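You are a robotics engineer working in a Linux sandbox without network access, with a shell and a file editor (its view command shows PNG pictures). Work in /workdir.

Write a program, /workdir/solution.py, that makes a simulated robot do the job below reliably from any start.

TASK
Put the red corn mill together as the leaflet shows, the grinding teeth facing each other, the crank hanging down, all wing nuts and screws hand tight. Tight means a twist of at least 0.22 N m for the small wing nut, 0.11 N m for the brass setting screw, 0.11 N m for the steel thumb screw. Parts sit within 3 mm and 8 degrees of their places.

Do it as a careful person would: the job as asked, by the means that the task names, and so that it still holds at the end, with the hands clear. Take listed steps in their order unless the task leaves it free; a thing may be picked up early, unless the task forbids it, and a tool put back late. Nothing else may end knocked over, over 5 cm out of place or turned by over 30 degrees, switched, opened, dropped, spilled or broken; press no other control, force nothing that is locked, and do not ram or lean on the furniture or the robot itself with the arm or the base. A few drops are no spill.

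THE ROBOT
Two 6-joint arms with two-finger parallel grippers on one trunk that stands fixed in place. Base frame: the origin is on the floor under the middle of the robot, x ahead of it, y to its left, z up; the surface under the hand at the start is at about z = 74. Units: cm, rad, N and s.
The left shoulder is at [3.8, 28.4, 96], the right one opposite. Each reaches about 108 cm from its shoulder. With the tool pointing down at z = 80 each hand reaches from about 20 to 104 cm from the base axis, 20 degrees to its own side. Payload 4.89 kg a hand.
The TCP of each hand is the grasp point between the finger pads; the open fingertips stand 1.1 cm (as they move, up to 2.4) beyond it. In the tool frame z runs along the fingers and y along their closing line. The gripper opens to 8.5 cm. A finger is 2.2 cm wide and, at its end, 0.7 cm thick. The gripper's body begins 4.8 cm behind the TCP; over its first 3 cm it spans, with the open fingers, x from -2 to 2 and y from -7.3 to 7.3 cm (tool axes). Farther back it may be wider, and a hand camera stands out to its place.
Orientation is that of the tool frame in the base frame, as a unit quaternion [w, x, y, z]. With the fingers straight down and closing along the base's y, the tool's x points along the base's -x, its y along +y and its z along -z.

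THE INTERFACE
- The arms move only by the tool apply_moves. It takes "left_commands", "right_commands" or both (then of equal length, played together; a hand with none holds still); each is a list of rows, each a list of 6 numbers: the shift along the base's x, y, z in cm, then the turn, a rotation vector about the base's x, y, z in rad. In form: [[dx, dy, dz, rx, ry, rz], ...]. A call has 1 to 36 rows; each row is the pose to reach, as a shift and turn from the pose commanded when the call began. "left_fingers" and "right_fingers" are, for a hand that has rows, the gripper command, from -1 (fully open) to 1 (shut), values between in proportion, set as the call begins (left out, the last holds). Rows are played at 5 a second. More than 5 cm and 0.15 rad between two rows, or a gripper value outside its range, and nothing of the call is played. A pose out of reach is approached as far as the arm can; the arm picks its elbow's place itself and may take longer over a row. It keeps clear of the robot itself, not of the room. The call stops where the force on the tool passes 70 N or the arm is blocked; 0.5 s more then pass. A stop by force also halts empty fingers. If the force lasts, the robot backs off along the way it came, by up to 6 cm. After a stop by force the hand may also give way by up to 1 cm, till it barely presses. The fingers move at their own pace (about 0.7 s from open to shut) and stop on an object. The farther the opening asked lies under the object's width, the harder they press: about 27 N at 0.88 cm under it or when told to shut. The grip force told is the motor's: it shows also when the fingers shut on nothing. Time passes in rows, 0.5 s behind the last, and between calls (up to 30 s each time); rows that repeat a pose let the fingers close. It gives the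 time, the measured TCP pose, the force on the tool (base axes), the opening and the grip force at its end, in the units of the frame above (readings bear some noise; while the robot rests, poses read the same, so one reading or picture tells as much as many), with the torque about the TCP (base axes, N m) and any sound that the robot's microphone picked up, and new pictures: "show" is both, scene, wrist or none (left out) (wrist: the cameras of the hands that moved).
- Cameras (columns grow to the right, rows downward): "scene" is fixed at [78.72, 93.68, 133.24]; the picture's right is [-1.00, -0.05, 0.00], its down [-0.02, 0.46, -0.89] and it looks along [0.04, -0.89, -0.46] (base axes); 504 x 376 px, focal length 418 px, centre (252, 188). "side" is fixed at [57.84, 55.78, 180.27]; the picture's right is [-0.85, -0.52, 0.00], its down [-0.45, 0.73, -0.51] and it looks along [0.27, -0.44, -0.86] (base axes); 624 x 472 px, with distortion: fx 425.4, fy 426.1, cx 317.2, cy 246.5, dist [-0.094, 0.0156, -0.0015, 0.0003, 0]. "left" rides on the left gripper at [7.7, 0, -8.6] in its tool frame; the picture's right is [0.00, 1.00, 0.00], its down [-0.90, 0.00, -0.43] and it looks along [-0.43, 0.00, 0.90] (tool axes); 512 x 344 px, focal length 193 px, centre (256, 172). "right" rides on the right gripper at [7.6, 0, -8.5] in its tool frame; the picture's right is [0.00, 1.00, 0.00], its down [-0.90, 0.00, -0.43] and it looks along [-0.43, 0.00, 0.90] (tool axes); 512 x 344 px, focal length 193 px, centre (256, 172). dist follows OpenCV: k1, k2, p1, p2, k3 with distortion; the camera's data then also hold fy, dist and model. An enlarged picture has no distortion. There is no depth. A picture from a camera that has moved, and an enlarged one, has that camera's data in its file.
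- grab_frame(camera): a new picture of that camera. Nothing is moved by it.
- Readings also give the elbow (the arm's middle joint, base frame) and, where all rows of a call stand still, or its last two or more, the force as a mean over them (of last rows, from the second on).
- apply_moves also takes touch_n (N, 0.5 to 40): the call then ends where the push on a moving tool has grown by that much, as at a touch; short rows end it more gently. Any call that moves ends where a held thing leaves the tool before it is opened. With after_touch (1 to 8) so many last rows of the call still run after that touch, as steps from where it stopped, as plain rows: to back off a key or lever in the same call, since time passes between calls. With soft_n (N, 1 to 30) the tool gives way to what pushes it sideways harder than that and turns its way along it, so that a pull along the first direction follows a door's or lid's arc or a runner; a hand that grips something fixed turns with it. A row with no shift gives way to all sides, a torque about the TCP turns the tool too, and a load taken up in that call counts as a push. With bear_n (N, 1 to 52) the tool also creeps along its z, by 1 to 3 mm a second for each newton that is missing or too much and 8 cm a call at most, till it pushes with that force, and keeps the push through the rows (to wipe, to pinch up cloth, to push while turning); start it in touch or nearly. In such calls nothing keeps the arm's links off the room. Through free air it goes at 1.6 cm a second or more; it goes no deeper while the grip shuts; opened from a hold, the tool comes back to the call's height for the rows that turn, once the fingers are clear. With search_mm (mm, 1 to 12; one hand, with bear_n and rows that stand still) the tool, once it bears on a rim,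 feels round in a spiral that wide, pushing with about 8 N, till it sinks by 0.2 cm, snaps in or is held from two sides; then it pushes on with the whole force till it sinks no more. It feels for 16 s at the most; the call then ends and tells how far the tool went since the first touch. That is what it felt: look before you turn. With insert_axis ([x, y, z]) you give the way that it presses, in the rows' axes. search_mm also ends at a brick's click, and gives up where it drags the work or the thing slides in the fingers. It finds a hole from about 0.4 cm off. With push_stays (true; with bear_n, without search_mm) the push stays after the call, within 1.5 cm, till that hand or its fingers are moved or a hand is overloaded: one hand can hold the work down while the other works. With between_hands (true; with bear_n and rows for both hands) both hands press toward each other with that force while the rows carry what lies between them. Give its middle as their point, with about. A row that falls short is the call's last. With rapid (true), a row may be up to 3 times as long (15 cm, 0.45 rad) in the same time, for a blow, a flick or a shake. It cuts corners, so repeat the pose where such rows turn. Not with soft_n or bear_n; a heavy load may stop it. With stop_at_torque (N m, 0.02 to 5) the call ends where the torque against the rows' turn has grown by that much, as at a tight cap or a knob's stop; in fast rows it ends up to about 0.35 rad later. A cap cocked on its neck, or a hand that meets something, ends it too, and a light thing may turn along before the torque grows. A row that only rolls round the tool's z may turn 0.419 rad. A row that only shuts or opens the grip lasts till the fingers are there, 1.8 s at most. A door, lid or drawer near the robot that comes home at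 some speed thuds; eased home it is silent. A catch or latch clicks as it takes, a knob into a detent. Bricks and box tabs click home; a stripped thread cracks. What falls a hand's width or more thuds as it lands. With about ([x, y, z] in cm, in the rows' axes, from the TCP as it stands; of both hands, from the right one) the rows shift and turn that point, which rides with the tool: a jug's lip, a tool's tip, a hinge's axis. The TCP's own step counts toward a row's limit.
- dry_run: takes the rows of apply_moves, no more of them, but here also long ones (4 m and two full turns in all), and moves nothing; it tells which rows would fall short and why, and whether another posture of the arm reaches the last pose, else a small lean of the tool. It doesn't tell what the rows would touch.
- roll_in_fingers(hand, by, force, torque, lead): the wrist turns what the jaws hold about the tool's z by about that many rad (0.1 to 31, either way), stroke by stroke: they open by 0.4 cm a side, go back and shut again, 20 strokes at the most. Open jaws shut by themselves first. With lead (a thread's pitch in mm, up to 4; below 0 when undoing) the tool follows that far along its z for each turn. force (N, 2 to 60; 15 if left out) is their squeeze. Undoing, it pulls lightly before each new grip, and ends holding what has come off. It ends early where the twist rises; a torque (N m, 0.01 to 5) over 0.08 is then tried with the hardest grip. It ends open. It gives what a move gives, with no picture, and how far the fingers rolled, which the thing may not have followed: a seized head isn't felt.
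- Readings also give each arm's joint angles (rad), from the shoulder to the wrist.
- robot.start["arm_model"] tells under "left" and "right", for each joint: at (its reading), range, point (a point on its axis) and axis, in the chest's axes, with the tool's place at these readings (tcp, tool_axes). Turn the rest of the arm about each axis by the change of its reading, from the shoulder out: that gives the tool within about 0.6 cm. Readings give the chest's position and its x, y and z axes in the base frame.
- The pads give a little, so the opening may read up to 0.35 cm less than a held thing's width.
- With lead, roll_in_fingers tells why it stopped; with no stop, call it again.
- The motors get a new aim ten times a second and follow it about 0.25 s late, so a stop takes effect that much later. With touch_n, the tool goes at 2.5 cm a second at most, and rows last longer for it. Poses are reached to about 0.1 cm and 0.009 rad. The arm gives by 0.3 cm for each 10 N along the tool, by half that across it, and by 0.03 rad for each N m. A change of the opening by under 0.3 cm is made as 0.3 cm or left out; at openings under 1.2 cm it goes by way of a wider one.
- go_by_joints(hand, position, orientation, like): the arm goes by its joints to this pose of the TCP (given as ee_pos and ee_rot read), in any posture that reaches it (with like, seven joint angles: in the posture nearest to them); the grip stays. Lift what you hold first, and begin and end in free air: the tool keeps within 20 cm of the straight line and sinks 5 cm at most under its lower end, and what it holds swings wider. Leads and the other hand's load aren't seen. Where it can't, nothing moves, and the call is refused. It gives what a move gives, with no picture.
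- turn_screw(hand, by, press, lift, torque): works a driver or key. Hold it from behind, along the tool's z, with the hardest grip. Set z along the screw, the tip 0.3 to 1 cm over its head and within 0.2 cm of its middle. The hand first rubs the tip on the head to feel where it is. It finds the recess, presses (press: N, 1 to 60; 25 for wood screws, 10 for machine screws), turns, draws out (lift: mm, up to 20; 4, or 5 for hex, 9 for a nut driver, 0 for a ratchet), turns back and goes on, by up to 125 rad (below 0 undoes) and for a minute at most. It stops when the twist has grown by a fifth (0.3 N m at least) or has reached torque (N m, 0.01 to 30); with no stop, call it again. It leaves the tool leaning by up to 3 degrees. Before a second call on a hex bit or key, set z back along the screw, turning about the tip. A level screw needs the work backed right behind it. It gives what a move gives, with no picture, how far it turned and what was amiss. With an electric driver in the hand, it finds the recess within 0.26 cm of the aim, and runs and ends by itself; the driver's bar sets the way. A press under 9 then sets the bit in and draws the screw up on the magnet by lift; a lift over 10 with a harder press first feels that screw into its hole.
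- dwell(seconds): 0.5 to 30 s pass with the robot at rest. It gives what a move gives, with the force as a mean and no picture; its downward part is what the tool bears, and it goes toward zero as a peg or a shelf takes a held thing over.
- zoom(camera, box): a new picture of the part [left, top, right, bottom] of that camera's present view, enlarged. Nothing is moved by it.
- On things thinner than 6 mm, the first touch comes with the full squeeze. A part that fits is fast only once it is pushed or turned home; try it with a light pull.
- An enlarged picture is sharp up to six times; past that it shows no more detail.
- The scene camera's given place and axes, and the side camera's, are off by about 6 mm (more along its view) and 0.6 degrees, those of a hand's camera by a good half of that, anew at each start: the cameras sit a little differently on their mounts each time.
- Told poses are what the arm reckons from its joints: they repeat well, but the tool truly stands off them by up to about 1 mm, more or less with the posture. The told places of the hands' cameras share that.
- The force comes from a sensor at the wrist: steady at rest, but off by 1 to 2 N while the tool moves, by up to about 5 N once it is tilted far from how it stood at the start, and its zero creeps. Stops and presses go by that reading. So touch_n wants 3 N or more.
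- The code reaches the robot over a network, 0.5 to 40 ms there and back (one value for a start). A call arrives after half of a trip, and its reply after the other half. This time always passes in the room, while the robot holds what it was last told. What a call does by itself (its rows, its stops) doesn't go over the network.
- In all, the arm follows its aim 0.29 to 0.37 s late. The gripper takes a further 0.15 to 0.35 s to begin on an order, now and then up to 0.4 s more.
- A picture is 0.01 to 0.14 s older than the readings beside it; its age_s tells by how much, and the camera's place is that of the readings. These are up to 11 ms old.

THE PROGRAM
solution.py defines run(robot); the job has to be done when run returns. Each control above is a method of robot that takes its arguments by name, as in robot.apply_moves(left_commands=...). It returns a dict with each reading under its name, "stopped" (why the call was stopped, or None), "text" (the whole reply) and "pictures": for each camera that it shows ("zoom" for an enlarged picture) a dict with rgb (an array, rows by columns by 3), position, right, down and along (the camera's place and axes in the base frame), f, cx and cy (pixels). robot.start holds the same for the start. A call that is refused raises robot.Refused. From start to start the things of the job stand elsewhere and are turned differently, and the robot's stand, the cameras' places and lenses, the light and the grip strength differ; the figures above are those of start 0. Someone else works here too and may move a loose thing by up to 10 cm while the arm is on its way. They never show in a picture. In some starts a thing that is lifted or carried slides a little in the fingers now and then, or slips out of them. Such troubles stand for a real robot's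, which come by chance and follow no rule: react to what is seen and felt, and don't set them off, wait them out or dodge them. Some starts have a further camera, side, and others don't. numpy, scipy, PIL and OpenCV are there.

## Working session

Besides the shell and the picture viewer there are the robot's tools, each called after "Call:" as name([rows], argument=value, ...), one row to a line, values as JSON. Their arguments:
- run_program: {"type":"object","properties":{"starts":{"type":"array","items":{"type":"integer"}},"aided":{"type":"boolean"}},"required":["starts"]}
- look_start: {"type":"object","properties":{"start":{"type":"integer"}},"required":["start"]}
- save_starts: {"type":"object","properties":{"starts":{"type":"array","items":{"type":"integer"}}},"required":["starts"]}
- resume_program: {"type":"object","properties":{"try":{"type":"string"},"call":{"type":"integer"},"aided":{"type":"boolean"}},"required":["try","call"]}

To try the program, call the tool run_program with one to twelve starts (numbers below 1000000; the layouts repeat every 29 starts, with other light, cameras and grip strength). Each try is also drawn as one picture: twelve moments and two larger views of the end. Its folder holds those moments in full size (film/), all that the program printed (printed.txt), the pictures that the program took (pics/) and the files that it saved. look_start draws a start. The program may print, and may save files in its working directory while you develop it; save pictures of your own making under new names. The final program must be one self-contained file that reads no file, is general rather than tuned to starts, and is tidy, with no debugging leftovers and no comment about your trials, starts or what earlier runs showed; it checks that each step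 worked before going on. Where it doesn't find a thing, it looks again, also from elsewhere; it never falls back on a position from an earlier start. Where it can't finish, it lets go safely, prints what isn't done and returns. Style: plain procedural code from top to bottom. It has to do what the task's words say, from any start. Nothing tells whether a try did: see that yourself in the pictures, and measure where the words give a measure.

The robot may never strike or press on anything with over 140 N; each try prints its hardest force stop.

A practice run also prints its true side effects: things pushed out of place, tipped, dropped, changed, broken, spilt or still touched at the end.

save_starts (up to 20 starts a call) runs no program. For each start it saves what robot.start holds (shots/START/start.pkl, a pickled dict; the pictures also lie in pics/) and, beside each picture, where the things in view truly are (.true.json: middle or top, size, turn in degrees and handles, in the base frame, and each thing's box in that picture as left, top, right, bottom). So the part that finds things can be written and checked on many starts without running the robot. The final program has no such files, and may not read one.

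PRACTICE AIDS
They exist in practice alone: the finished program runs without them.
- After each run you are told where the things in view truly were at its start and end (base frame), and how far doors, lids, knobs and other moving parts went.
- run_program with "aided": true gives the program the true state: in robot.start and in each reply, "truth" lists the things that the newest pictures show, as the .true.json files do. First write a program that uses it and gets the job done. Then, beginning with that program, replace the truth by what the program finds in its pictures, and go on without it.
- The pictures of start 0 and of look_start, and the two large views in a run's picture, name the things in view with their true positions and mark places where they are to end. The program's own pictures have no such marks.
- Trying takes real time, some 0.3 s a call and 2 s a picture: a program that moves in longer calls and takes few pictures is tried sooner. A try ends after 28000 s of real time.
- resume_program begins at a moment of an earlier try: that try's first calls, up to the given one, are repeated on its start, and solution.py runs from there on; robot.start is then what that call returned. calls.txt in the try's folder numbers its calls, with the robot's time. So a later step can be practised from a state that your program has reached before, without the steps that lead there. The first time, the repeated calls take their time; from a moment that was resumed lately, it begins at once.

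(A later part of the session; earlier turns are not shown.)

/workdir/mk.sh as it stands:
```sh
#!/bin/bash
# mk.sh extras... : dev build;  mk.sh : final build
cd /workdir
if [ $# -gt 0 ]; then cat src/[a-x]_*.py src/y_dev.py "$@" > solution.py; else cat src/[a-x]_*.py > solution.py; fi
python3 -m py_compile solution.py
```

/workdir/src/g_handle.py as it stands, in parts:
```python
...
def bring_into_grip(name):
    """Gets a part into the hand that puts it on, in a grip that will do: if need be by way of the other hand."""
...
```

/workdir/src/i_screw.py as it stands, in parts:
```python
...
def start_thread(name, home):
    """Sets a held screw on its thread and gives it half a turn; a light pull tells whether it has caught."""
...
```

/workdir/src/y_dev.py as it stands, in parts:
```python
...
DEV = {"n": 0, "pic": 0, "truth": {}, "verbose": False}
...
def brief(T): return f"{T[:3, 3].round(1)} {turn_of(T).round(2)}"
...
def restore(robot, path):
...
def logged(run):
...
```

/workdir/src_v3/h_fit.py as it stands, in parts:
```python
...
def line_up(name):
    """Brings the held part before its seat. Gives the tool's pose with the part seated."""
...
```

```bash
cd /workdir; cat src/d_arm.py src/g_handle.py
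```

```text
# ---------------------------------------------------------------- the arms' geometry and the room around them

SHOULDER = vec(6, 42, 0)
UPPER_ARM, FOREARM, WRIST = 42.5, 39.2, (13.4, 10, 24.2)
JOINT_RANGE = np.array([(-2.9, 2.9), (-1.6, 1.9), (0.15, 2.8), (-1.1, 4.7), (0, 2.9), (-2.93, 2.93)])
SWEEP = vec(80, 70, 45, 25, 25, 10)  # about how far each joint moves the hand per radian
SIDE = {"left": 1, "right": -1}
MIRROR = {"left": np.eye(4), "right": np.diag(vec(1, -1, 1, 1))}


def call(control, **arguments):
    try:
        reply = getattr(link["robot"], control)(**arguments)
    except link["robot"].Refused as refusal:
        raise Setback(f"{control} was refused: {refusal}") from refusal
    readings.update(reply)
    return reply


def tool(hand):
    w, x, y, z = readings[hand + "_ee_rot"]
    return pose(readings[hand + "_ee_pos"], Rotation.from_quat([x, y, z, w]).as_rotvec())


def joints(hand):
    return np.delete(vec(*readings[hand + "_joint angles"]), 2)


def width(hand):
    return readings[hand + "_gripper_width"]


def shoulder(hand):
    return pose(link["robot"].start["chest position"]) @ MIRROR[hand] @ pose(SHOULDER)


def posture(hand, q):
    """The tool's pose for six joint angles, and the places of the joints from the elbow on."""
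    elbow = shoulder(hand) @ spin(Z, -q[0]) @ spin(Y, q[1]) @ shift(z=UPPER_ARM)
    first = elbow @ spin(Y, q[2]) @ shift(z=FOREARM) @ spin(Y, -q[3])
    second = first @ shift(y=-WRIST[0])
    third = second @ shift(x=WRIST[1]) @ spin(X, q[4] - np.pi / 2) @ spin(Y, np.pi) @ spin(Z, -q[5])
    return third @ shift(z=WRIST[2]) @ MIRROR[hand], np.array([T[:3, 3] for T in (elbow, first, second, third)])


def reach(hand, target):
    """The joint angles that take the tool to a pose with the elbow up, or None."""
    T = inv(shoulder(hand)) @ target @ MIRROR[hand] @ shift(z=-WRIST[2])
    swing = np.arctan2(T[1, 3], T[0, 3]) + np.arcsin(min(1, WRIST[0] / np.hypot(T[0, 3], T[1, 3])))
    T = spin(Z, -swing) @ T
    pitch = np.arctan2(-T[0, 2], -T[2, 2])
    x, z = T[0, 3] - WRIST[1] * np.cos(pitch), T[2, 3] + WRIST[1] * np.sin(pitch)
    bend = np.arccos(np.clip((x * x + z * z - UPPER_ARM ** 2 - FOREARM ** 2) / (2 * UPPER_ARM * FOREARM), -1, 1))
    lift = np.arctan2(x, z) - np.arctan2(FOREARM * np.sin(bend), UPPER_ARM + FOREARM * np.cos(bend))
    q = vec(-swing, lift, bend, lift + bend - pitch, np.arccos(np.clip(-T[1, 2], -1, 1)), np.arctan2(-T[1, 0], T[1, 1]))
    return q if ((q >= JOINT_RANGE[:, 0]) & (q <= JOINT_RANGE[:, 1])).all() else None


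def gripper_boxes(opening):
    """Boxes round one finger, the gripper's body and its camera, as x, y and z ranges in the tool's frame."""
    y, tip = opening / 2, fingertip(opening)
    return np.array([((-1.1, 1.1), (y, y + 0.7), (tip - 0.8, tip)),
                     ((-1.1, 1.1), (y, y + 1.35), (tip - 3.7, tip - 0.8)),
                     ((-1.95, 1.95), (y, y + 1.5), (-8, tip - 3.7)),
                     ((-1.35, 1.35), (y, y + 3.2), (-8, tip - 3.9)),
                     ((-1.35, 1.35), (0, y / 2 + 4.8), (-8, -4.3)),
                     ((-1.35, 1.35), (0, 6.8), (-10.3, -6)),
                     ((-1.95, 1.95), (0, 3.7), (-8, -4.8)),
                     ((-3.3, 3.3), (0, 3.75), (-12, -7.9)),
                     ((-5.4, 0), (0, 2), (-12, -8.2)),
                     ((0, 9.6), (0, 1.5), (-11.5, -8.2))])


def arm_balls(T, places):
    """Centres and radii of balls that fill an arm from the elbow to the gripper's base."""
    ends = np.r_[places, [apply(T, (0, 0, -15))]]
    centres = np.concatenate([np.linspace(a, b, n) for a, b, n in zip(ends, ends[1:], (10, 4, 4, 4))])
    return np.r_[centres, [apply(T, (0, 0, -12))]], np.r_[np.full(19, 5.6), 4.8, 4.2, 4.0, 3.9]


def other(hand):
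    return "right" if hand == "left" else "left"


def parking(hand):
    return aim((52, 30 * SIDE[hand], link["table"] + 38), -Z, -X)


def surroundings(hand, without=(), later=(), alone=False):
    """What a hand has to keep clear of: points on all things, and balls that fill the other arm.

    later lists tool poses that the other hand is about to take; alone counts on that hand being parked."""
    points = [points_of(name) for name in where if name not in (hands[hand]["load"], *without)]
    centres, radii = [], []
    now = reach(other(hand), parking(other(hand))) if alone else joints(other(hand))
    for q in [now] + [reach(other(hand), T) for T in later]:
        if q is not None:
            T, places = posture(other(hand), q)
            balls = arm_balls(T, places)
            centres += [*balls[0], *apply(T, [(0, 0, -1), (0, 3, -6), (0, -3, -6), (7.5, 0, -10)])]
            radii += [*balls[1], 6, 5, 5, 3.5]
    return cKDTree(np.concatenate(points or [np.zeros((1, 3))])), np.array(centres), np.array(radii)


def gripper_gaps(T, opening, points):
    """How far each of some points lies outside a gripper."""
    boxes, near = gripper_boxes(opening), apply(inv(T), points)
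    near[:, 1] = np.abs(near[:, 1])
    outside = np.maximum(boxes[..., 0] - near[:, None], near[:, None] - boxes[..., 1])
    return (np.linalg.norm(np.maximum(outside, 0), axis=2) + np.minimum(outside.max(2), 0)).min(1)


def clearance(hand, q, opening, around, load=None):
    """The least gap between an arm, with the points of its load (tool frame), and its surroundings.

    The room that parts not yet found could take up over the table counts as taken."""
    tree, others, other_radii = around
    T, places = posture(hand, q)
    centres, radii = arm_balls(T, places)
    boxes = gripper_boxes(opening)
    gaps = gripper_gaps(T, opening, np.r_[tree.data[tree.query_ball_point(apply(T, (1, 0, -5)), 14)], others])
    gaps[-len(others):] -= other_radii + 2
    up = T[2, :3]
    lowest = T[2, 3] + min((boxes * (up * (1, side, 1))[:, None]).min(2).sum(1).min() for side in (1, -1))
    floor = link["table"] + max([min(2 * radius_of(name), 12) for name in SEATS if name not in where], default=0)
    gap = min(gaps.min(), lowest - floor, (tree.query(centres)[0] - radii).min() - 0.5,
              (centres[:, 2] - radii).min() - floor - 0.5,
              (np.linalg.norm(centres[:, None] - others, axis=2) - radii[:, None] - other_radii).min() - 2)
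    if load is not None:
        points = apply(T, load)
        gap = min(gap, tree.query(points, distance_upper_bound=5)[0].min() - 0.2, points[:, 2].min() - link["table"])
    return min(gap, 4)


def comfort(hand, target, opening, around):
    """How well a tool pose suits: room round the hand, an elbow that is not stretched, a wrist that is not straight."""
    q = reach(hand, target)
    if q is None:
        return -np.inf
    gap = clearance(hand, q, opening, around)
    return min(gap, 0.2) * 10 + min(gap, 1) + min(q[2], 0.8) + 2 * min(q[4], 0.2) - max(abs(q[5]) - 2.5, 0)


def load_points(hand):
    name = hands[hand]["load"]
    return apply(hands[hand]["grip"], SHAPES[name]["points"][::2]) if name else None


# ---------------------------------------------------------------- moving

def play(hand, poses, **options):
    """Plays tool poses as the rows of one call, and keeps track of the pose that is commanded."""
    start = hands[hand]["goal"]
    rows = [np.r_[(T - start)[:3, 3], turn_of(T @ inv(start))].tolist() for T in poses]
    reply = call("apply_moves", **{hand + "_commands": rows}, **options)
    goal = tool(hand) if reply["stopped"] else poses[-1]
    if "row's line" in (reply["stopped"] or ""):
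        line = [between(a, b, share) for a, b in zip([start, *poses], poses) for share in np.linspace(0, 1, 12)]
        goal = min(line, key=lambda T: distance(T, tool(hand)) + 10 * angle(T, tool(hand)))
    hands[hand]["goal"] = goal
    if hands[hand]["load"]:
        where[hands[hand]["load"]] = tool(hand) @ hands[hand]["grip"]
        if "left the tool" in (reply["stopped"] or ""):
            raise Setback(f"the {hands[hand]['load']} has slipped out of the fingers")
    return reply["stopped"]


def glide(hand, path, speed=3.0, pace=1.0, **options):
    """Moves through tool poses with a gentle start and end, and tells what stopped it.

    speed is in cm a row; pace slows the stretch that leads to each pose."""
    path = [hands[hand]["goal"], *path]
    costs = vec(*[max(distance(a, b) / speed, angle(a, b) / 0.12, 1e-6) for a, b in zip(path, path[1:])]) / pace
    marks = np.r_[0, np.cumsum(costs)]
    pieces = int(np.ceil(marks[-1] / 24))
    count = np.arange(int(np.ceil(marks[-1] / pieces)) + 2)
    steps = np.cumsum(np.minimum(1, np.minimum(count + 1, len(count) - count) / 3))
    for piece in range(pieces):
        at = np.interp((piece + steps / steps[-1]) * marks[-1] / pieces, marks, np.arange(len(path)))
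        index = np.minimum(at.astype(int), len(path) - 2)
        stopped = play(hand, [between(path[k], path[k + 1], a - k) for k, a in zip(index, at)], **options)
        if stopped:
            return stopped
    return None


def go(hand, *path, pace=1.0, **options):
    """A move that is not meant to touch anything."""
    stopped = glide(hand, path, pace=pace, **options)
    if not stopped and (distance(tool(hand), path[-1]) > 0.4 or angle(tool(hand), path[-1]) > 0.04):
        call("dwell", seconds=0.5)
        hands[hand]["goal"] = tool(hand)
        stopped = glide(hand, path[-1:], **options)
    if stopped or distance(tool(hand), path[-1]) > 1:
        hands[hand]["goal"] = tool(hand)
        raise Setback(f"the {hand} hand did not get there ({stopped or 'it fell short'})")


def joint_path(a, b):
    return np.linspace(a, b, int(np.abs((b - a) * SWEEP).max() / 1.5) + 2)[1:]


def shortest_route(nodes, free):
    """The postures on the shortest route from the first node to the second on which all are free, or None."""
    costs = np.linalg.norm((nodes[:, None] - nodes) * SWEEP, axis=2) + 4
    checked = set()
    while True:
        lengths, onward = dijkstra(costs, indices=1, return_predecessors=True)
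        if np.isinf(lengths[0]):
            return None
        legs = [(0, onward[0])]
        while legs[-1][1] != 1:
            legs.append((legs[-1][1], onward[legs[-1][1]]))
        for a, b in sorted(set(legs) - checked, key=lambda leg: costs[leg]):
            path = joint_path(nodes[a], nodes[b])
            if not all(free(q) for offset in (3, 0, 5, 1, 4, 2) for q in path[offset::6]):
                costs[a, b] = costs[b, a] = np.inf
                break
            checked.add((a, b))
        else:
            return np.concatenate([joint_path(nodes[a], nodes[b]) for a, b in legs])


def free_way(hand, target):
    """A short way to a tool pose that keeps clear of everything: its poses and the gaps there. None if there is none."""
    ends = [joints(hand), reach(hand, target)]
    if ends[1] is None:
        return None
    around, load = surroundings(hand), load_points(hand)

    def gap(q):
        return clearance(hand, q, width(hand), around, load)

    def free(q):
        return gap(q) > min(margin, *(end_gaps + 0.1 * np.abs((q - ends) * SWEEP).max(1))) - 0.3

    end_gaps = vec(*map(gap, ends))
    offsets = [*unit(grid((-1, -1, 0.25), (1, 1, 1.25), 1)) * 5, *grid((-6, -6, 11), (6, 6, 11), 6), (0, 0, 18),
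               (-8, 0, 16), (-20, 0, 24)]
    detours = [reach(hand, moved(T, offset)) for T in (tool(hand), target)
               for offset in (*offsets, -6 * T[:3, 2], 4 * Z - 12 * T[:3, 2])]
    detours += [reach(hand, moved(parking(hand), (x, y * SIDE[hand], 0))) for x, y in grid((0, -15), (15, 0), 15)]
    detours += [reach(hand, moved(between(tool(hand), target, 0.5), offset))
                for offset in ((0, 0, 10), (-10, 0, 20), (-20, 10 * SIDE[hand], 25))]
    for margin in (2, 0.8) if end_gaps[1] > -0.25 else ():
        route = shortest_route(np.array(ends + [q for q in detours if q is not None and free(q)]), free)
        if route is not None:
            return [posture(hand, q)[0] for q in route], [gap(q) for q in route]
    return None


def follow(hand, way):
    poses, gaps = way
    pace = np.clip(0.2 + minimum_filter1d(gaps, 5) / 4, 0.25, 1)
    go(hand, *poses, speed=3.0 if hands[hand]["load"] else 4.5, pace=pace)


def travel(hand, target, insist=True):
    """Goes to a tool pose through free air; if need be, the other hand makes room."""
    way = free_way(hand, target)
    if not way and insist and not hands[other(hand)]["load"]:
        travel(other(hand), parking(other(hand)), insist=False)
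        way = free_way(hand, target)
    if not way:
        raise Setback(f"there is no free way for the {hand} hand")
    follow(hand, way)


def park(hand):
    if distance(tool(hand), parking(hand)) > 1:
        travel(hand, parking(hand))


def set_fingers(hand, opening):
    play(hand, [hands[hand]["goal"]], **{hand + "_fingers": float(np.clip(1 - opening / 4.25, -1, 1))})


# ---------------------------------------------------------------- taking, handing over and letting go

def opening_for(thickness, slack=1.4):
    return float(np.clip(thickness + slack, 1 + slack, 8.5))


@cache
def final_grips(name):
    """The grips in which a part can be put on: the tool's pose in the part's frame, the thickness, and a merit."""
    return [(turn @ T, thickness, -0.1 * rank) for rank, (T, thickness) in enumerate(PARTS[name]["grips"])
            for turn in PARTS[name]["turns"]]


@cache
def spare_grips(name):
    """All the grips round a part's pinches in which only the pads touch it."""
    points, grips = SHAPES[name]["points"], []
    for point, closing, thickness in PARTS[name]["pinches"]:
        frame = aim(point, closing, PARTS[name]["axis"] + 0.001 * vec(*point)) @ spin(X, np.pi / 2)
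        states = [(0, thickness + 0.25)] + [(way, opening_for(thickness)) for way in (0, 2, 5)]
        for turn in (a @ b for a in turns(Y, 24) for b in turns(Z, 2)):
            for depth in (0.2, 0.5, 0.9):
                T = frame @ turn @ shift(z=depth - fingertip(thickness))
                if all(gripper_gaps(back(T, way), opening, points).min() > 0.02 for way, opening in states):
                    merit = 0.8 * depth - 0.1 * np.linalg.norm(point - points.mean(0))
                    grips += [(alike @ T, thickness, merit) for alike in PARTS[name]["turns"]]
    return grips


def rough_grips(name):
    """Grips on any bit of a resting part that has two opposite sides; they only do to move it to a better place."""
    points, grips = SHAPES[name]["points"], []
    for lean, around, roll in product((0, 0.35, 0.7, 1), turns(Z, 8), turns(Z, 12)):
        frame = inv(where[name]) @ pose(middle_of(name, where[name])) @ around @ spin(X, np.pi - lean) @ roll
        x, y, z = apply(inv(frame), points).T
        for middle, depth in product(np.linspace(x.min(), x.max(), 5), (0.5, 0.9, 1.4)):
            strip = np.abs(x - middle) < 1.1
            tips = z[strip].min(initial=99) + depth
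            held = strip & (z < tips)
            firm = held & (z < tips - 0.25) & (np.abs(x - middle) < 0.9)
            if firm.any() and np.ptp(y[held]) < min(np.ptp(y[firm]) + 0.1, 7.5):
                sides = [np.c_[x, z][held & (np.abs(y - end) < 0.1)].mean(0) for end in (y[held].min(), y[held].max())]
                thickness, skew = np.ptp(y[held]), np.linalg.norm(sides[0] - sides[1])
                if thickness > 0.3 and skew < 0.5 * thickness:
                    T = frame @ shift(middle, y[held].min() + thickness / 2, tips - fingertip(thickness))
                    grips.append((T, thickness, 0.5 * depth - skew - 0.2 * abs(middle)))
    return grips


def fit_together(a, b):
    """Whether two grippers can hold a part at once, and either can come and go while the other holds it."""
    def clear(held, T, opening):
        one, two = (held[0], round(held[1], 1)), (T, round(opening, 1))
        return all(gripper_gaps(*u, apply(v[0], gripper_shape(v[1])["points"])).min() > 0.15
                   for u, v in ((one, two), (two, one)))

    return a[0][:3, 2] @ b[0][:3, 2] < 0.3 and clear(a, *b[:2]) and all(
        clear(held, back(T, way), opening_for(thickness))
        for way in (0, 2.5, 5) for held, (T, thickness, _) in ((a, b), (b, a)))


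def leads_to(grips):
    """A test for whether the other hand can take over from a grip in one of some grips."""
    return lambda grip: any(fit_together(grip, then) for then in grips)


@cache
def passing_grips(name):
    """Some of the spare grips from which the other hand can take over in a final grip."""
    grips = spare_grips(name)
    some = np.random.default_rng(0).permutation(len(grips))[:200]
    return list(filter(leads_to(final_grips(name)), (grips[k] for k in some)))


def choices(name):
    """The ways of taking a part, the most direct first: the hand, its grips, a test for them, and the tries they get."""
    own = PARTS[name]["hand"]
    return [(own, final_grips(name), bool, 2),
            (other(own), spare_grips(name), leads_to(final_grips(name)), 0),
            (own, spare_grips(name), lambda grip: leads_to(passing_grips(name))(grip), 0)]


def least_comfort(hand, states, around):
    """The least comfort of some (tool pose, opening) pairs; it gives up at the first that will not do."""
    least = np.inf
    for T, opening in states:
        least = min(least, comfort(hand, T, opening, around))
        if least < 0.5:
            return -np.inf
    return least


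def on_its_way(name):
    """Whether a part is between its standoff and its seat."""
    before, beside, askew = off_seat(name)
    return -0.6 < before < PARTS[name]["standoff"] + 0.2 and beside < 0.9 and askew < 0.5


def best_grasp(name, hand, grips, useful, slack):
    """The grip that suits best for taking a part from where it rests, or None. None is tried more than twice."""
    around, options = surroundings(hand, [name], alone=True), []
    away = way_out(name) if on_its_way(name) else Z
    for grip in sorted(grips, key=lambda grip: (where[name] @ grip[0])[:3, 2] @ away - grip[2]):
        T, opening = where[name] @ grip[0], opening_for(grip[1], slack)
        states = [(T, grip[1]), (T, opening), (back(T, 2), opening), (back(T, 5), opening)]
        score = least_comfort(hand, [*states, (moved(T, 2 * away), grip[1])], around) if T[2, 2] < 0.2 else -np.inf
        if score > 0 and sum(distance(T, U) < 1.2 and angle(T, U) < 0.3 for U in link["tried"]) < 2 and useful(grip):
            options.append((score + grip[2], grip))
            if len(options) == 40:
                break
    return max(options, key=lambda option: option[0], default=(0, None))[1]


def plan_pick(name):
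    """The hand that takes a part from where it rests, its grip, how far it opens, and the tries that the grip gets."""
    def straddles(grip):
        return gripper_gaps(grip[0], grip[1] + 0.5, SHAPES[name]["points"]).min() > 0

    makeshift = ((hand, spare_grips(name) + rough_grips(name), straddles, -2) for hand in hands)
    for hand, grips, useful, tries in chain(choices(name), makeshift):
        for slack in (1.4, 0.6):
            grip = best_grasp(name, hand, grips, useful, slack)
            if grip:
                return hand, grip, opening_for(grip[1], slack), tries
    raise Setback(f"there is no room to take the {name}")


def see_lying(name, pictures, doubt):
    """Measures a resting part; it has to show in the newest picture."""
    spread = (doubt, doubt, 0.08, 0.015, 0.015, 0.05)
    T, found, _ = measure(name, where[name], pictures, spread, pose(middle_of(name, where[name])))
    if found[-1] < 0.3:
        raise Setback(f"the {name} is not where it was")
    where[name] = T


def close_on(hand, name, grip, tries):
    opening = width(hand)
    set_fingers(hand, 0)
    if width(hand) < 0.18 or (abs(width(hand) - grip[1]) > 0.35 and tries >= 0):
        set_fingers(hand, opening)
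        raise Setback(f"the {name} is not between the fingers")
    hands[hand].update(load=name, grip=inv(grip[0]), tries=tries)


def let_go(hand, opening, way=5):
    hands[hand]["load"] = None
    glide(hand, [tool(hand)])
    set_fingers(hand, opening)
    go(hand, back(tool(hand), way), speed=1.5)


def pick_up(name):
    """Takes a part from where it rests, with whichever hand can. Gives that hand."""
    hand, grip, opening, tries = plan_pick(name)
    park(other(hand))
    set_fingers(hand, opening)
    lens = back(where[name] @ grip[0], 5) @ hands[hand]["mount"]
    pictures = [look_at(hand, name, unit((where[name] - lens)[:3, 3]))]
    see_lying(name, pictures, 0.25)
    travel(hand, back(where[name] @ grip[0], 5))
    pictures.append(snapshot(hand, points_of(name)))
    see_lying(name, pictures, 0.15)
    link["tried"].append(where[name] @ grip[0])
    glide(hand, link["tried"][-1:], speed=0.5, touch_n=8)
    short = (inv(hands[hand]["goal"]) @ link["tried"][-1])[2, 3]
    if distance(tool(hand), link["tried"][-1]) > 0.5:
        raise Setback(f"the {hand} hand meets something on its way to the {name}")
    see_lying(name, [snapshot(hand, points_of(name))], 0.03)
    close_on(hand, name, (back(grip[0], short), grip[1]), tries)
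    withdraw(hand)
    return hand


def withdraw(hand):
    """Takes a load that has just been gripped off what it rests on; if it holds fast, it is let go."""
    name, start = hands[hand]["load"], tool(hand)
    if on_its_way(name):
        target = moved(start, way_out(name) * (PARTS[name]["standoff"] + 0.5 - off_seat(name)[0]))
        if glide(hand, [target], speed=0.5, touch_n=25):
            let_go(hand, opening_for(width(hand)))
            raise Setback(f"the {name} does not come off")
    else:
        free = comfort(hand, moved(start, 4 * Z), width(hand), surroundings(hand)) > 2
        go(hand, moved(start, (4 if free else 2) * Z), speed=1)


def see_grip(hand, pictures, doubt):
    """Measures where a load truly is; the last picture is its own hand's. Tells whether it sits as it did."""
    name = hands[hand]["load"]
    true_tool = pictures[-1]["told"] @ inv(hands[hand]["mount"])
    guess, tips = true_tool @ hands[hand]["grip"], true_tool @ shift(z=1.5)
    fits = [measure(name, guess, pictures, (doubt, 0.1, doubt, 0.02, doubt / 4, 0.02), tips)]
    if np.mean(fits[0][1]) < 0.66:
        slides = [tips @ pose((0, 0, z), a * Y) @ inv(tips) @ guess for z in (0, 1) for a in np.linspace(-1, 1, 9)]
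        fits += [measure(name, T, pictures, (0.4, 0.1, 0.4, 0.03, 0.08, 0.03), tips) for T in slides]
    T, found, _ = max(fits, key=lambda fit: np.mean(fit[1]) + fit[2] + 0.04 * (fit is fits[0]))
    if np.mean(found) < 0.45:
        raise Setback(f"the {name} does not show between the fingers")
    where[name] = T = best_turn(name, T, pictures, T) if name == "thimble" else T
    slid = np.linalg.norm(apply(T @ inv(guess), tips[:3, 3]) - tips[:3, 3]) > 0.15 or angle(T, guess) > 0.06
    if slid:
        hands[hand]["grip"] = inv(true_tool) @ T
    return not slid


def best_meeting(giver, held, grip):
    """The pose of a load at which the other hand takes it over most easily in some grip, and how easily."""
    name, taker = hands[giver]["load"], other(giver)
    line = (held[0] - grip[0])[:3, 2] * SIDE[giver]
    centred = inv(aim((held[0] + grip[0])[:3, 3] / 2, line, X + 0.6 * Y + 0.3 * Z))
    arounds = {hand: surroundings(hand, [name], alone=True) for hand in hands}
    best = -np.inf, None
    for rank, offset in enumerate(((-12, 0, 8), (-15, 0, 13), (-21, 0, 20))):
        for turn in (spin(Z, a) @ BACKWARD @ turn for a in (0, 0.45, -0.45) for turn in turns(Z, 12)):
            T = pose(where["mill"][:3, 3] + offset) @ turn @ centred
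            score = 4.1 - 0.5 * rank
            for hand, (U, _, _) in ((taker, grip), (giver, held)):
                if score > best[0]:
                    states = [(back(T @ U, way), 8.5) for way in (0, 15, 7)]
                    score = min(score, least_comfort(hand, states, arounds[hand]))
            if score > best[0]:
                around = surroundings(taker, [name], [T @ held[0]], alone=True)
                room = clearance(giver, reach(giver, T @ held[0]), held[1], arounds[giver], load_points(giver))
                if room > 2 and comfort(taker, back(T @ grip[0], 15), 8.5, around) > 2:
                    best = score, T
    return best


def plan_hand_over(giver):
    """Where the other hand takes over a load, in which grip, and the tries that this grip gets. None if it cannot."""
    name = hands[giver]["load"]
    held = inv(hands[giver]["grip"]), width(giver), 0
    for hand, grips, useful, tries in choices(name):
        options = []
        for grip in sorted(grips, key=lambda grip: 0.5 * held[0][:3, 2] @ grip[0][:3, 2] - grip[2]):
            if hand != giver and fit_together(held, grip) and useful(grip):
                score, T = best_meeting(giver, held, grip)
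                options.append((score + grip[2], T, grip, tries))
                if score > 4 or len(options) == 12:
                    break
        if any(option[1] is not None for option in options):
            return max(options, key=lambda option: option[0])[1:]
    return None


def hand_over(giver, meeting, grip, tries):
    """Passes a load to the other hand."""
    name, taker = hands[giver]["load"], other(giver)
    park(taker)
    travel(giver, meeting @ inv(hands[giver]["grip"]))
    set_fingers(taker, opening_for(grip[1]))
    travel(taker, back(where[name] @ grip[0], 15))
    for way, doubt in ((9, 0.35), (4, 0.15)):
        go(taker, back(where[name] @ grip[0], way), speed=1.5)
        see_grip(giver, [snapshot(hand, points_of(name)) for hand in (taker, giver)], doubt)
        if not fit_together((inv(hands[giver]["grip"]), width(giver), 0), grip):
            raise Setback(f"the {name} has slid in the fingers")
    go(taker, where[name] @ grip[0], speed=0.5, touch_n=8)
    close_on(taker, name, grip, tries)
    let_go(giver, opening_for(width(giver)), 15)
    park(giver)


def put_down(hand):
    """Lowers a load onto a free part of the table and lets go of it."""
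    around, load = surroundings(hand, alone=True), load_points(hand)
    heights = around[0].data[:, 2] - link["table"]
    uneven = cKDTree(around[0].data[(heights > 1.3) | (np.abs(heights - 0.5) < 0.3), :2])
    options = []
    for T in (tool(hand), parking(hand)):
        points = apply(T, load)
        for place in grid((70, -30), (90, 35), 2.5):
            offset = np.r_[place - points[:, :2].mean(0), link["table"] + 4 - points[:, 2].min()]
            if least_comfort(hand, [(moved(T, offset - way * Z), 5) for way in (0, 2.5)], around) > 0:
                room = min(uneven.query(points[:, :2] + offset[:2])[0].min(), 6)
                options.append((room - np.linalg.norm(place - (80, 15 * SIDE[hand])) / 10, moved(T, offset)))
    if not options:
        raise Setback(f"there is no room to put down the {hands[hand]['load']}")
    target = max(options, key=lambda option: option[0])[1]
    park(other(hand))
    travel(hand, target)
    glide(hand, [moved(target, -4.5 * Z)], speed=0.4, touch_n=5)
    let_go(hand, opening_for(width(hand)))


def holder():
    """The hand that holds a part, or None."""
    return next((hand for hand in hands if hands[hand]["load"]), None)


def bring_into_grip(name):
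    """Gets a part into the hand that puts it on, in a grip that will do: if need be by way of the other hand."""
    for _ in range(5):
        hand = holder() or pick_up(name)
        if hands[hand]["tries"] > 0:
            return
        plan = hands[hand]["tries"] > -2 and plan_hand_over(hand)
        if plan:
            hand_over(hand, *plan)
        else:
            put_down(hand)
            find(name, [where[name]])
    raise Setback(f"the {name} does not come into a grip that will do")
```

```bash
cd /workdir; grep -n "#469 " runs/042_start19/*.txt | cut -c1-900; sed -n 1,158p src/y_dev.py | head -90; ls runs/042_start19 runs/042_start19/pics | head -40; cat src/c_w_parts.py
```

```text
runs/042_start19/log.txt:170:  #469 t=1018 l p [85.48  9.87 90.43] F [9.3, 2.8, 7.8] T [-0.53, -0.02, -1.43] w 0.56 42.8 | the left tool went since the first touch: [0.08, 0.09, -0.08] stops so far: 1, the hardest at 70 N stopped in row 2 (left hand): the force on the tool passed its limit at 70 N (the readings are from after the stop); the commanded pose is now the measured one
# ---------------------------------------------------------------- development aids
import pickle, time, traceback, base64, os
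np.set_printoptions(precision=3, suppress=True, linewidth=200)
DEV = {"n": 0, "pic": 0, "truth": {}, "verbose": False}
_call = call


def call(control, **arguments):
    reply = _call(control, **arguments)
    DEV["n"] += 1
    for t in reply.get("truth") or []:
        DEV["truth"].setdefault(t["name"], []).append(t)
    if (reply.get("stopped") and "as was asked" not in reply["stopped"] and "amount asked" not in reply["stopped"]) or DEV["verbose"] or "heard" in reply["text"] or "sound" in reply["text"]:
        hs = [h for h in hands if h + "_commands" in arguments or arguments.get("hand") == h]
        for h in hs:
            print(f"  #{DEV['n']} t={reply['time_s']:.0f} {h[0]} p", vec(*reply[h + "_ee_pos"]), "F", reply[h + "_force"], "T", reply[h + "_torque"],
                  "w", reply[h + "_gripper_width"], reply[h + "_finger_force"], "|",
                  " ".join(l for l in reply["text"].split("\n") if not l.startswith(("left_", "right_", "left joints allow", "right joints allow", "chest", "time_s", "truth")))[:300])
    return reply


def note(name, T, guess, found, pictures):
    d = inv(guess) @ T
    rel = inv(where["mill"]) @ T if "mill" in where else T
    if name in SEATS and "mill" in where and distance(rel, SEATS[name]) < 22 and T[2, 3] > 84: tag = f"off seat {(rel - SEATS[name])[:3,3].round(2)} {turn_of(rel @ inv(SEATS[name])).round(3)}"
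    else: tag = "" if name == "mill" and distance(T, guess) < 0.2 and len(pictures) == 1 else f"at {T[:3,3].round(2)}"
    if name in CARRIERS.values() and len(pictures) == 1 and T[2, 3] > 84: name_ = "mill"; tag = ""
    else: name_ = name
    print(f"  #{DEV['n']} fit {name_} {tag} moved {(T-guess)[:3,3].round(2)} {angle(T, guess):.3f} found {np.round(found,2)} [{pictures[-1].get('id', DEV['pic'])}]")
    ims = []
    for p in pictures:
        if "canvas" not in p:
            p["canvas"] = p["rgb"][:, :, ::-1].copy(); p["id"] = DEV["pic"]; DEV["pic"] += 1
        seen = inv(eye(p)) @ T
        pts = outline(p, SHAPES[name], seen, blockers(p, name))[0]
        im = p["canvas"]
        for u in pixels(p, apply(seen, pts)) + 0.5:
            im[int(u[1]), int(u[0])] = (0, 255, 0) if name != "mill" else (255, 255, 0)
        cv2.imwrite(f"fit{p['id']:03d}.png", im)


_measure = measure
def measure(name, guess, pictures, *a, **k):
    T, found, score = _measure(name, guess, pictures, *a, **k)
    if not DEV.get("quiet"): note(name, T, guess, found + [score], pictures)
    return T, found, score


def quiet(f, show):
    def g(*a, **k):
        old = DEV.get("quiet"); DEV["quiet"] = True
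        try: r = f(*a, **k)
        finally: DEV["quiet"] = old
        if not old: show(r, *a)
        return r
    return g


def brief(T): return f"{T[:3, 3].round(1)} {turn_of(T).round(2)}"
spot = quiet(spot, lambda r, name, *a: print(f"  #{DEV['n']} spot {name}", [f"{brief(T)} {s:.2f}" for T, f, s in r[:1 if not DEV.get('surveyed') else 3]], [round(float(f[2]), 2) for f in r]))
def show_closest(r, name, guesses, pictures):
    DEV["quiet"] = False
    if r[1] is None: print(f"  #{DEV['n']} closest {name}: none"); note(name, guesses[0], guesses[0], [0], pictures)
    else: print(f"  #{DEV['n']} closest {name} {r[0]:.2f} of {len(guesses)}", brief(r[1])); measure(name, r[1], pictures, [0.01] * 3 + [0.001] * 3)
_suspects = suspects
def suspects(name):
    DEV["quiet"] = True
    try: found = list(_suspects(name))
    finally: DEV["quiet"] = False
    print(f"  #{DEV['n']} suspects {name}", [str(middle_of(name, T).round(1)) for T in found]); truthful(name)
    yield from found
_put_down = put_down
def put_down(hand):
    name = hands[hand]["load"]; _put_down(hand); print(f"  #{DEV['n']} put down {name}", brief(where[name]))
closest_fit = quiet(closest_fit, show_closest)
def show_grip(ok, hand, pictures, doubt):
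    name = hands[hand]["load"]
    guess = pictures[-1]["told"] @ inv(hands[hand]["mount"]) @ DEV["grip"]
    T, found, score = _measure(name, where[name], pictures, [0.01] * 3 + [0.001] * 3)
    note(name, where[name], guess, found + [score], pictures)
    if not ok: print("  slid", brief(inv(DEV["grip"] @ inv(hands[hand]["grip"]))))
_see_grip = quiet(see_grip, show_grip)
def see_grip(hand, *a):
    DEV["grip"] = hands[hand]["grip"]
    return _see_grip(hand, *a)
def truthful(name):
    word = {"ring": "ring", "first wing nut": "wing", "second wing nut": "wing", "setting screw": "setting", "thumb screw": "thumb", "hopper": "funnel"}.get(name, name)
    print("  truth", [(t["centre"], t["yaw"]) for t in readings.get("truth") or [] if " " + word in " " + t["name"]])
DEV["truthful"] = truthful
_turn_firmly = turn_firmly
runs/042_start19:
calls.txt
film
film.png
first.pkl
fit000.png
fit001.png
fit002.png
fit003.png
fit004.png
fit005.png
fit006.png
fit007.png
fit008.png
fit009.png
fit010.png
fit011.png
fit012.png
fit013.png
fit014.png
fit015.png
fit016.png
fit017.png
fit018.png
fit019.png
fit020.png
fit021.png
fit022.png
fit023.png
fit024.png
fit025.png
fit026.png
fit027.png
fit028.png
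fit029.png
fit030.png
fit031.png
fit032.png
fit033.png
fit034.png
# ---------------------------------------------------------------- how each part is held and put on

def fingertip(opening):
    """How far the fingertips stand beyond the TCP."""
    return np.sqrt(5.75 ** 2 - (opening / 2 - 0.55) ** 2) - 3.3


def pinch(point, depth, toward, side, thickness):
    """A grip: the tool's pose with the fingertips at a depth beyond a point, and the thickness that they hold.

    side is where the camera goes."""
    return aim(vec(*point) + unit(toward) * (depth - fingertip(thickness)), toward, side), thickness


def leaning(point, depth, axis, degrees, sides, thickness):
    """Grips from above that lean about an axis."""
    return [pinch(point, depth, apply(spin(axis, np.radians(d)), -Z), side, thickness)
            for d in degrees for side in sides]


def upright(low, degrees, thickness):
    """Grips on a standing round part that lean either way, with the fingers' lower corners beside it at a height."""
    grips = []
    for a in np.radians(degrees):
        beside = min(1.1 * np.cos(a), 0.2 / max(np.tan(a), 0.01))
        grip = pinch((1.1 * np.cos(a) - beside, 0, low + 1.1 * np.sin(a)), 0, apply(spin(Y, -a), -Z), X, thickness)
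        grips += [grip, (spin(Z, np.pi) @ grip[0] @ spin(Z, np.pi), thickness)]
    return grips


def part(hand, axis, ways, standoff, grips, pinches, depth=-0.3, slack=1.3):
    """A part goes on against an axis of its own, from a standoff on, and fits in so many ways round that axis.

    Its hand takes it in one of the grips down to a depth before the seat, and opens by the slack.
    The pinches (a point, the closing line, the thickness) are where it can be held for other purposes."""
    return {"hand": hand, "axis": axis, "turns": turns(axis, ways), "standoff": standoff, "grips": grips,
            "pinches": pinches, "depth": depth, "slack": slack}


def wing_nut():
    return part("left", Z, 2, 1.1, [pinch((0, 0, 1.15), 0, -Z, X, 0.45)],
                [((0, 0, 1.25), X, 3.4), ((0, 0, 0.35), Y, 1.6), ((0, 0, 1.5), Y, 0.45), ((1.2, 0, 1.3), Y, 0.45)])


def screw(hand, shank, head):
    return part(hand, Z, 2, 2.1, [pinch((0, 0, 2.6), 0, -Z, X, 0.56)],
                [((0, 0, 0.7), X, shank), ((0, 0, 0.7), Y, shank), ((0, 0, 3.1), X, head), ((0, 0, 3.2), Y, 0.56)])


PARTS = {
    "ring": part("left", Y, 1, 1.3, leaning((0, 0.39, 0), -3.3, Y, (-38, -45, -32), (-X, X), 0.8),
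                 [(apply(T, (0, 0.39, 3.3)), Y, 0.8) for T in turns(Y, 12)]
                 + [(apply(T, (0, 0.38, 3.14)), T[:3, 2], 1.9) for T in turns(Y, 12)], depth=-0.2, slack=0.8),
    "auger": part("left", Y, 4, 18.3, leaning((0, -4.86, 0), 1.2, X, (-15, -22), (Y,), 3.98),
                  [((0, y, 0), T[:3, 0], 3.98) for y in (-7.7, -2) for T in turns(Y, 16)[:4]], depth=6.6),
    "disc": part("left", Y, 4, 3.8, leaning((0, 2.05, 0), 0.9, X, (-35, -42), (Y,), 3.18)
                 + leaning((0, 1.15, 0), 0, X, (-90, -75), (Z, -Z), 3.18),
                 [(apply(T, (0, 0.3, 3.2)), Y, 0.8) for T in turns(Y, 12)[:3]]
                 + [(point, T[:3, 0], thickness) for point, thickness in (((0, 1.5, 0), 3.18), ((0, 0.35, 0), 8.18))
                    for T in turns(Y, 12)[:3]], depth=-0.5),
    "thimble": part("left", Z, 12, 1.7, upright(0.2, (15, 25, 35, 45, 60), 2) + upright(0.85, (0,), 2)[:1],
                    [((0, 0, z), X, 2) for z in (0.35, 0.8, 1.2)]),
    "yoke": part("left", Y, 2, 2.1, leaning((0, 0.195, 0), -0.2, Y, (-20, -28), (-X, X), 1.41),
                 [((3, 0, 0), Z, 1.4), ((3, 0, 0), Y, 0.91), ((0, 0.2, 0), Z, 2.16)], depth=0.85, slack=0.45),
    "first wing nut": wing_nut(),
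    "second wing nut": wing_nut(),
    "setting screw": screw("left", 0.8, 4),
    "collar": part("right", Z, 12, 4.2, upright(0.08, (8, 18, 30, 42), 2.78), [((0, 0, 0.45), X, 2.78)]),
    "crank": part("right", -Y, 1, 3.3, leaning((0, 0, -5), 0.7, Y, (-60, -66), (-Z,), 0.8),
                  [((0, 0, z), *way) for z in (-3, -5, -8.7) for way in ((Y, 0.8), (X, 1.83 + 0.046 * z))]),
    "thumb screw": screw("right", 0.6, 2.8),
    "guard": part("left", Z, 1, 2.3, leaning((0, 2.4, 1.4), 0, X, (-20, -28), (Y,), 1.05),
                  [((0, 2.4, 2), X, 1.05), ((0, 0, 0.8), X, 1.51)]
                  + [((x, 2.5, -0.3), Y, 2.61) for x in (-2.8, 2.8)]
                  + [(apply(spin(Y, a), (0, 2.5, 4.65)) - 4 * Z, apply(spin(Y, a), Z), 0.45) for a in (-0.7, 0.7)]),
    "hopper": part("right", Z, 12, 2.3, leaning((0, 6, 10), 0.7, Y, (0, 25, -25), (X, -X), 0.35),
                   [((0, 6, 10), Y, 0.35), ((0, 0, 0.8), X, 4.32)]),
    "cover": part("right", Z, 12, 1.5, leaning((0, 0, 2.5), 0, Y, (35, -35, 42, -42), (X,), 2.5),
                  [((0, 0, 3), X, 2.5), ((0, 4.6, 0.8), Z, 1.58)]),
}
THREADS = {  # the pitch, the twist that counts as tight, and an opening in which the wings can turn
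    "first wing nut": (0.1, 0.22, 4.2), "second wing nut": (0.1, 0.22, 4.2),
    "setting screw": (0.125, 0.11, 4.8), "thumb screw": (0.1, 0.11, 3.8)}
ROUND = ("thimble", "collar", "hopper", "cover")
NEARLY_ROUND = (*ROUND, "ring", "disc", "auger")


def way_out(name):
    return seat_of(name)[:3, :3] @ PARTS[name]["axis"]


def nearest_seat(name):
    """The seated pose that is turned most like the part as it is now."""
    all_round = name in ROUND or name in THREADS
    seats = [seat_of(name) @ turn for turn in (turns(Z, 180) if all_round else PARTS[name]["turns"])]
    return min(seats, key=lambda seat: angle(seat, where[name]))


def off_seat(name):
    """How far a part stands before its seat, how far beside the way there, and how much askew."""
    seat, out = nearest_seat(name), way_out(name)
    offset = (where[name] - seat)[:3, 3]
    return offset @ out, np.linalg.norm(np.cross(offset, out)), angle(seat, where[name])


def near_its_seat(name):
    if CARRIERS.get(name, "mill") not in where:
        return False
    before, beside, _ = off_seat(name)
    return -2 < before < PARTS[name]["standoff"] + 4 and beside < 4 and where[name][2, 3] > link["table"] + 12
```

```bash
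cd /workdir; sed -n 90,158p src/y_dev.py; cat x3.py; cat xz.py; ls runs/042_start19/*.pkl; python3 mont.py v/a.png 3 1 runs/042_start19/fit092.png runs/042_start19/fit093.png runs/042_start19/fit094.png runs/042_start19/fit095.png runs/042_start19/fit096.png runs/042_start19/fit097.png
```

```text
_turn_firmly = turn_firmly
def turn_firmly(hand, grip, enough):
    T0 = tool(hand); r = _turn_firmly(hand, grip, enough); x = tool(hand)[:3, 0]
    print(f"  #{DEV['n']} firmly {r} by {angle(T0, tool(hand)):.2f} over {twist(hand) - enough:.2f} w {width(hand)} phase {(np.arctan2(x[2], x[0]) + np.pi / 2) % np.pi - np.pi / 2:.2f}")
    return r
_close_on = close_on
def close_on(hand, name, grip, tries):
    try: _close_on(hand, name, grip, tries)
    finally: print(f"  #{DEV['n']} close {hand} {name} w={width(hand)} of {grip[1]} tries {tries} grip {brief(grip[0])} z {tool(hand)[:3, 2].round(2)}")
_recover = recover
def recover():
    save("trouble%d" % DEV["n"])
    _recover()
_assemble = assemble
def assemble(name, again):
    if not again: save(name.split()[0])
    DEV["surveyed"] = True
    if again: truthful(name)
    _assemble(name, again)


_prepared = prepared
def prepared(raw):
    return {**_prepared(raw), "rgb": np.asarray(raw["rgb"])}


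def save(tag):
    state = dict(where=where, hands=hands, link={k: v for k, v in link.items() if k not in ("robot", "first pictures")}, n=DEV["n"], pic=DEV["pic"], start=link["robot"].start, readings={k: v for k, v in readings.items() if k != "pictures"})
    pickle.dump(state, open(f"state_{tag}.pkl", "wb"))
    if "first pictures" in link and not os.path.exists("first.pkl"):
        pickle.dump([{**{k: v for k, v in p.items() if k not in ("canvas", "rgb")}, "image": p["image"].astype(np.float16), "maps": {}} for p in link["first pictures"]], open("first.pkl", "wb"))
    print(f"== before {tag} at call {DEV['n']} t={readings['time_s']} cpu={time.process_time():.0f} rss={__import__('resource').getrusage(0).ru_maxrss // 1024}")


class Proxy:
    def __init__(self, robot, start):
        self._r, self.start = robot, start
    def __getattr__(self, k):
        return getattr(self._r, k)


def restore(robot, path):
    state = pickle.load(open(path, "rb"))
    where.update(state["where"]); hands.update(state["hands"]); link.update({"tried": [], **state["link"]})
    first = os.path.dirname(path) + "/first.pkl"
    if os.path.exists(first): link["first pictures"] = [{**p, "image": p["image"].astype(np.float32)} for p in pickle.load(open(first, "rb"))]
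    DEV["n"], DEV["pic"] = state["n"], state["pic"] + 100
    link["robot"] = Proxy(robot, state["start"])
    readings.update(state["start"]); readings.update(robot.start)
    if "left_ee_pos" not in robot.start:
        call("dwell", seconds=0.5)
    for h in hands: hands[h].setdefault("goal", tool(h))


import sys, io
class Tee:
    """all output goes to log.txt; only the last few short lines are printed"""
    def __init__(self): self.f = open("log.txt", "w"); self.out = sys.stdout
    def write(self, s): self.f.write(s); self.f.flush()
    def flush(self): pass
def logged(run):
    def wrapped(robot):
        sys.stdout = tee = Tee()
        try: run(robot)
        except Exception: traceback.print_exc(file=tee)
        sys.stdout = tee.out
        lines = [l for l in open("log.txt").read().split("\n") if l.startswith(("!!", "the mill is", "Trace", "not put", "setback")) and "forced" not in l or "Error" in l]
        print("\n".join(l[:150] for l in lines[-6:]))
    return wrapped
def run(robot):
    restore(robot, "/workdir/runs/034_start16/state_cover.pkl")
    DEV["quiet"] = True
    for name in ("first wing nut", "second wing nut"):
        hand = PARTS[name]["hand"]; g, th = PARTS[name]["grips"][0]
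        park(other(hand))
        try:
            around = surroundings(hand, [name], alone=True); out = way_out(name); opts = []
            for dip in (0, 0.03, 0.06):
                for turn in turns(Z, 2):
                    U = where[name] @ turn
                    T = aim(U[:3, 3], out + dip * Z, U[:3, 0]) @ g
                    opts.append((min(comfort(hand, back(T @ screwed(g, a), w), 2.5, around) for w in (0, 4) for a in (-1.2, 0, 0.8)) - 3 * dip, T))
            sc, T = max(opts, key=lambda o: o[0]); print(name, "comfort", sc)
            set_fingers(hand, 2.5); travel(hand, back(T, 4))
            def phase(U):
                x = U[:3, 0]; return (np.arctan2(x[2], x[0]) + np.pi / 2) % np.pi - np.pi / 2
            def seen(a):
                p = snapshot(hand, points_of(name))
                U, f, s = measure(name, where[name] @ spin(Z, -a), [p], (0.1, 0.1, 0.1, 0.01, 0.01, 0.25))
                where[name] = U
                return round(phase(U), 3)
            print("  wings at", seen(0))
            go(hand, T, speed=0.5, touch_n=8); idle = twist(hand)
            set_fingers(hand, 0)
            for step, n in ((-0.05, 22), (0.05, 26), (-0.05, 26)):
                log = []
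                for k in range(n):
                    play(hand, [hands[hand]["goal"] @ screwed(g, step, 0.1 * step / 6.283)] * 2); a = twist(hand) - idle
                    more = [(call("dwell", seconds=0.5), twist(hand) - idle)[1] for _ in range(2)]
                    log.append(f"{phase(tool(hand)):.2f}:{a:.2f}/{more[0]:.2f}/{more[1]:.2f}")
                print("  ", *log)
            set_fingers(hand, 2.5)
            r = call("roll_in_fingers", hand=hand, by=3.0, force=15, torque=0.3, lead=1.0)
            print("  ", " ".join(l for l in r["text"].split("\n") if not l.startswith(("left_", "right_", "chest", "truth")))[:600])
            hands[hand]["goal"] = tool(hand); print("   tool", phase(tool(hand)))
            go(hand, back(tool(hand), 4)); go(hand, back(T, 4))
            best = max((measure(name, where[name] @ spin(Z, a), [p], (0.1, 0.1, 0.1, 0.01, 0.01, 0.2)) for p in [snapshot(hand, points_of(name))] for a in np.arange(0, 3.1, 0.4)), key=lambda f: f[2])
            print("  wings at", phase(best[0]), best[2])
            park(hand)
        except Setback as e:
            print("setback", e); recover()
run = logged(run)
run = logged(run)
runs/042_start19/first.pkl
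runs/042_start19/state_auger.pkl
runs/042_start19/state_collar.pkl
runs/042_start19/state_cover.pkl
runs/042_start19/state_crank.pkl
runs/042_start19/state_disc.pkl
runs/042_start19/state_first.pkl
runs/042_start19/state_guard.pkl
runs/042_start19/state_hopper.pkl
runs/042_start19/state_ring.pkl
runs/042_start19/state_second.pkl
runs/042_start19/state_setting.pkl
runs/042_start19/state_thimble.pkl
runs/042_start19/state_thumb.pkl
runs/042_start19/state_yoke.pkl
```

View /workdir/v/a.png

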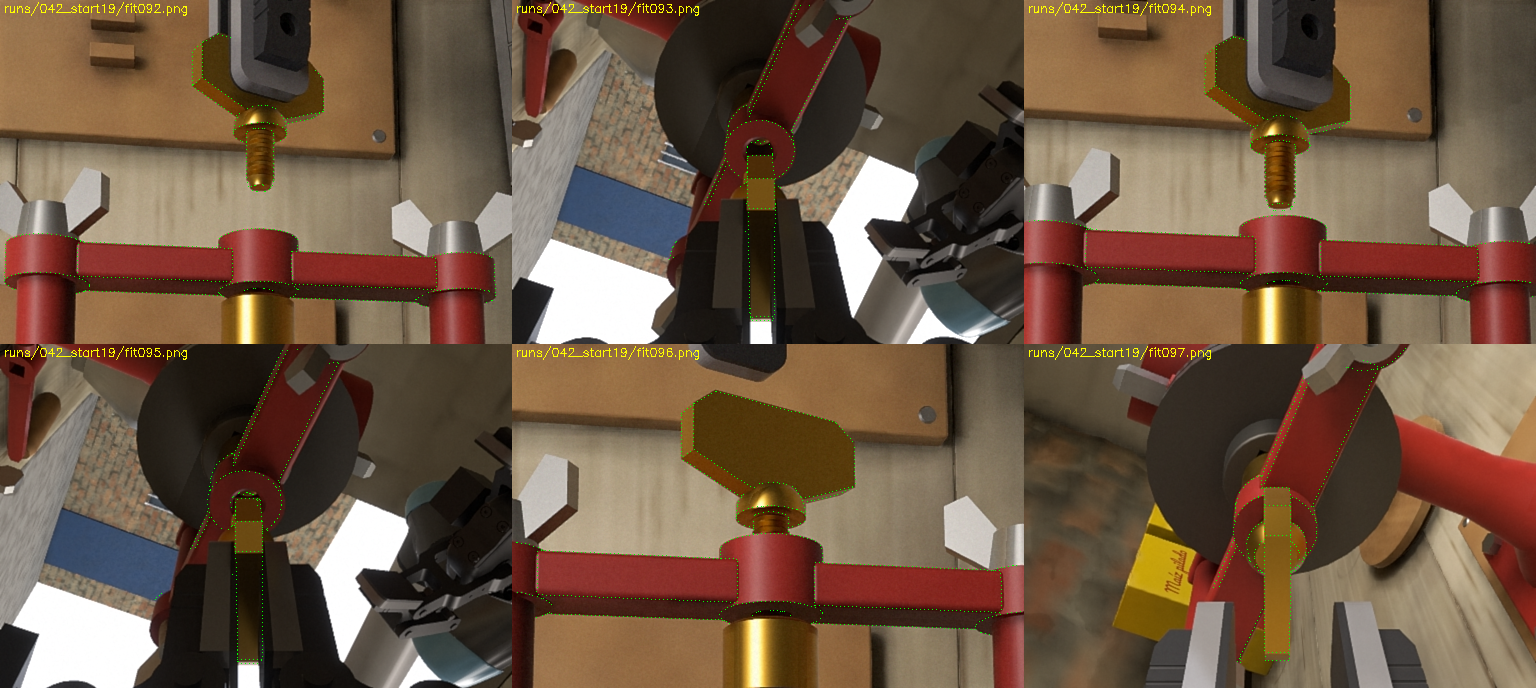

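```bash
cd /workdir; cat > x6.py <<'EOF'
def run(robot):
    restore(robot, "/workdir/runs/042_start19/state_setting.pkl")
    name = "setting screw"
    bring_into_grip(name)
    home = line_up(name)
    print("home", brief(home), home[:3, 3])
    DEV["verbose"] = True
    start_thread(name, home)
run = logged(run)
EOF
./mk.sh x6.py
```

```text
(no output)
```

Call:
resume_program(try="042_start19", call=445, aided=true)

```text
start 19: the program ran to its end; ended at 1017 s after 26 calls; force stops 0; side effects: pm setter is still touched; picture: runs/043_start19/film.png
truly, at the start (base frame, cm): notched grinding ring middle [80.5, 34.9, 79.0], turned 90.0 degrees; feed auger middle [70.2, 27.4, 77.8], turned 0.0 degrees; hubbed grinding disc middle [80.5, 28.6, 79.1], turned 90.0 degrees; brass thrust thimble middle [73.4, -0.1, 75.8], turned -103.0 degrees; bridge yoke middle [81.4, 22.9, 76.1], turned 95.0 degrees; brass shaft collar middle [76.2, -8.2, 75.4], turned -104.0 degrees; mill crank middle [72.9, -26.9, 75.4], turned -65.0 degrees; arched plate guard middle [70.5, 5.0, 77.6], turned -90.0 degrees; funnel hopper middle [70.8, -46.2, 79.4], turned -106.0 degrees; wooden hopper cover middle [94.5, -29.0, 76.0], turned -60.0 degrees; small wing nut middle [90.6, 36.9, 75.9], turned -104.0 degrees; small wing nut middle [88.2, 30.5, 75.9], turned -90.0 degrees; brass setting screw middle [91.5, 24.2, 77.2], turned -90.0 degrees; steel thumb screw middle [70.5, -14.5, 77.2], turned -90.0 degrees
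truly, at the end (base frame, cm): notched grinding ring middle [85.5, -0.1, 90.4], turned 0.0 degrees; feed auger middle [85.5, -6.6, 90.4], turned 170.0 degrees; hubbed grinding disc middle [85.5, 1.4, 90.4], turned 171.0 degrees; brass thrust thimble middle [85.5, 3.3, 90.4], turned 180.0 degrees; bridge yoke middle [85.5, 5.0, 90.4], turned -170.0 degrees; brass shaft collar middle [76.2, -8.2, 75.4], turned -104.0 degrees; mill crank middle [72.9, -26.9, 75.4], turned -65.0 degrees; arched plate guard middle [70.5, 5.0, 77.6], turned -90.0 degrees; funnel hopper middle [70.8, -46.2, 79.4], turned -106.0 degrees; wooden hopper cover middle [94.5, -29.0, 76.0], turned -60.0 degrees; small wing nut middle [79.9, 6.2, 90.5], turned 0.0 degrees; small wing nut middle [91.1, 6.2, 90.5], turned 0.0 degrees; brass setting screw middle [85.5, 6.8, 90.4], turned 0.0 degrees; steel thumb screw middle [70.5, -14.5, 77.2], turned -90.0 degrees; corn mill leaflet middle [109.1, 28.7, 87.3], turned -86.0 degrees
```

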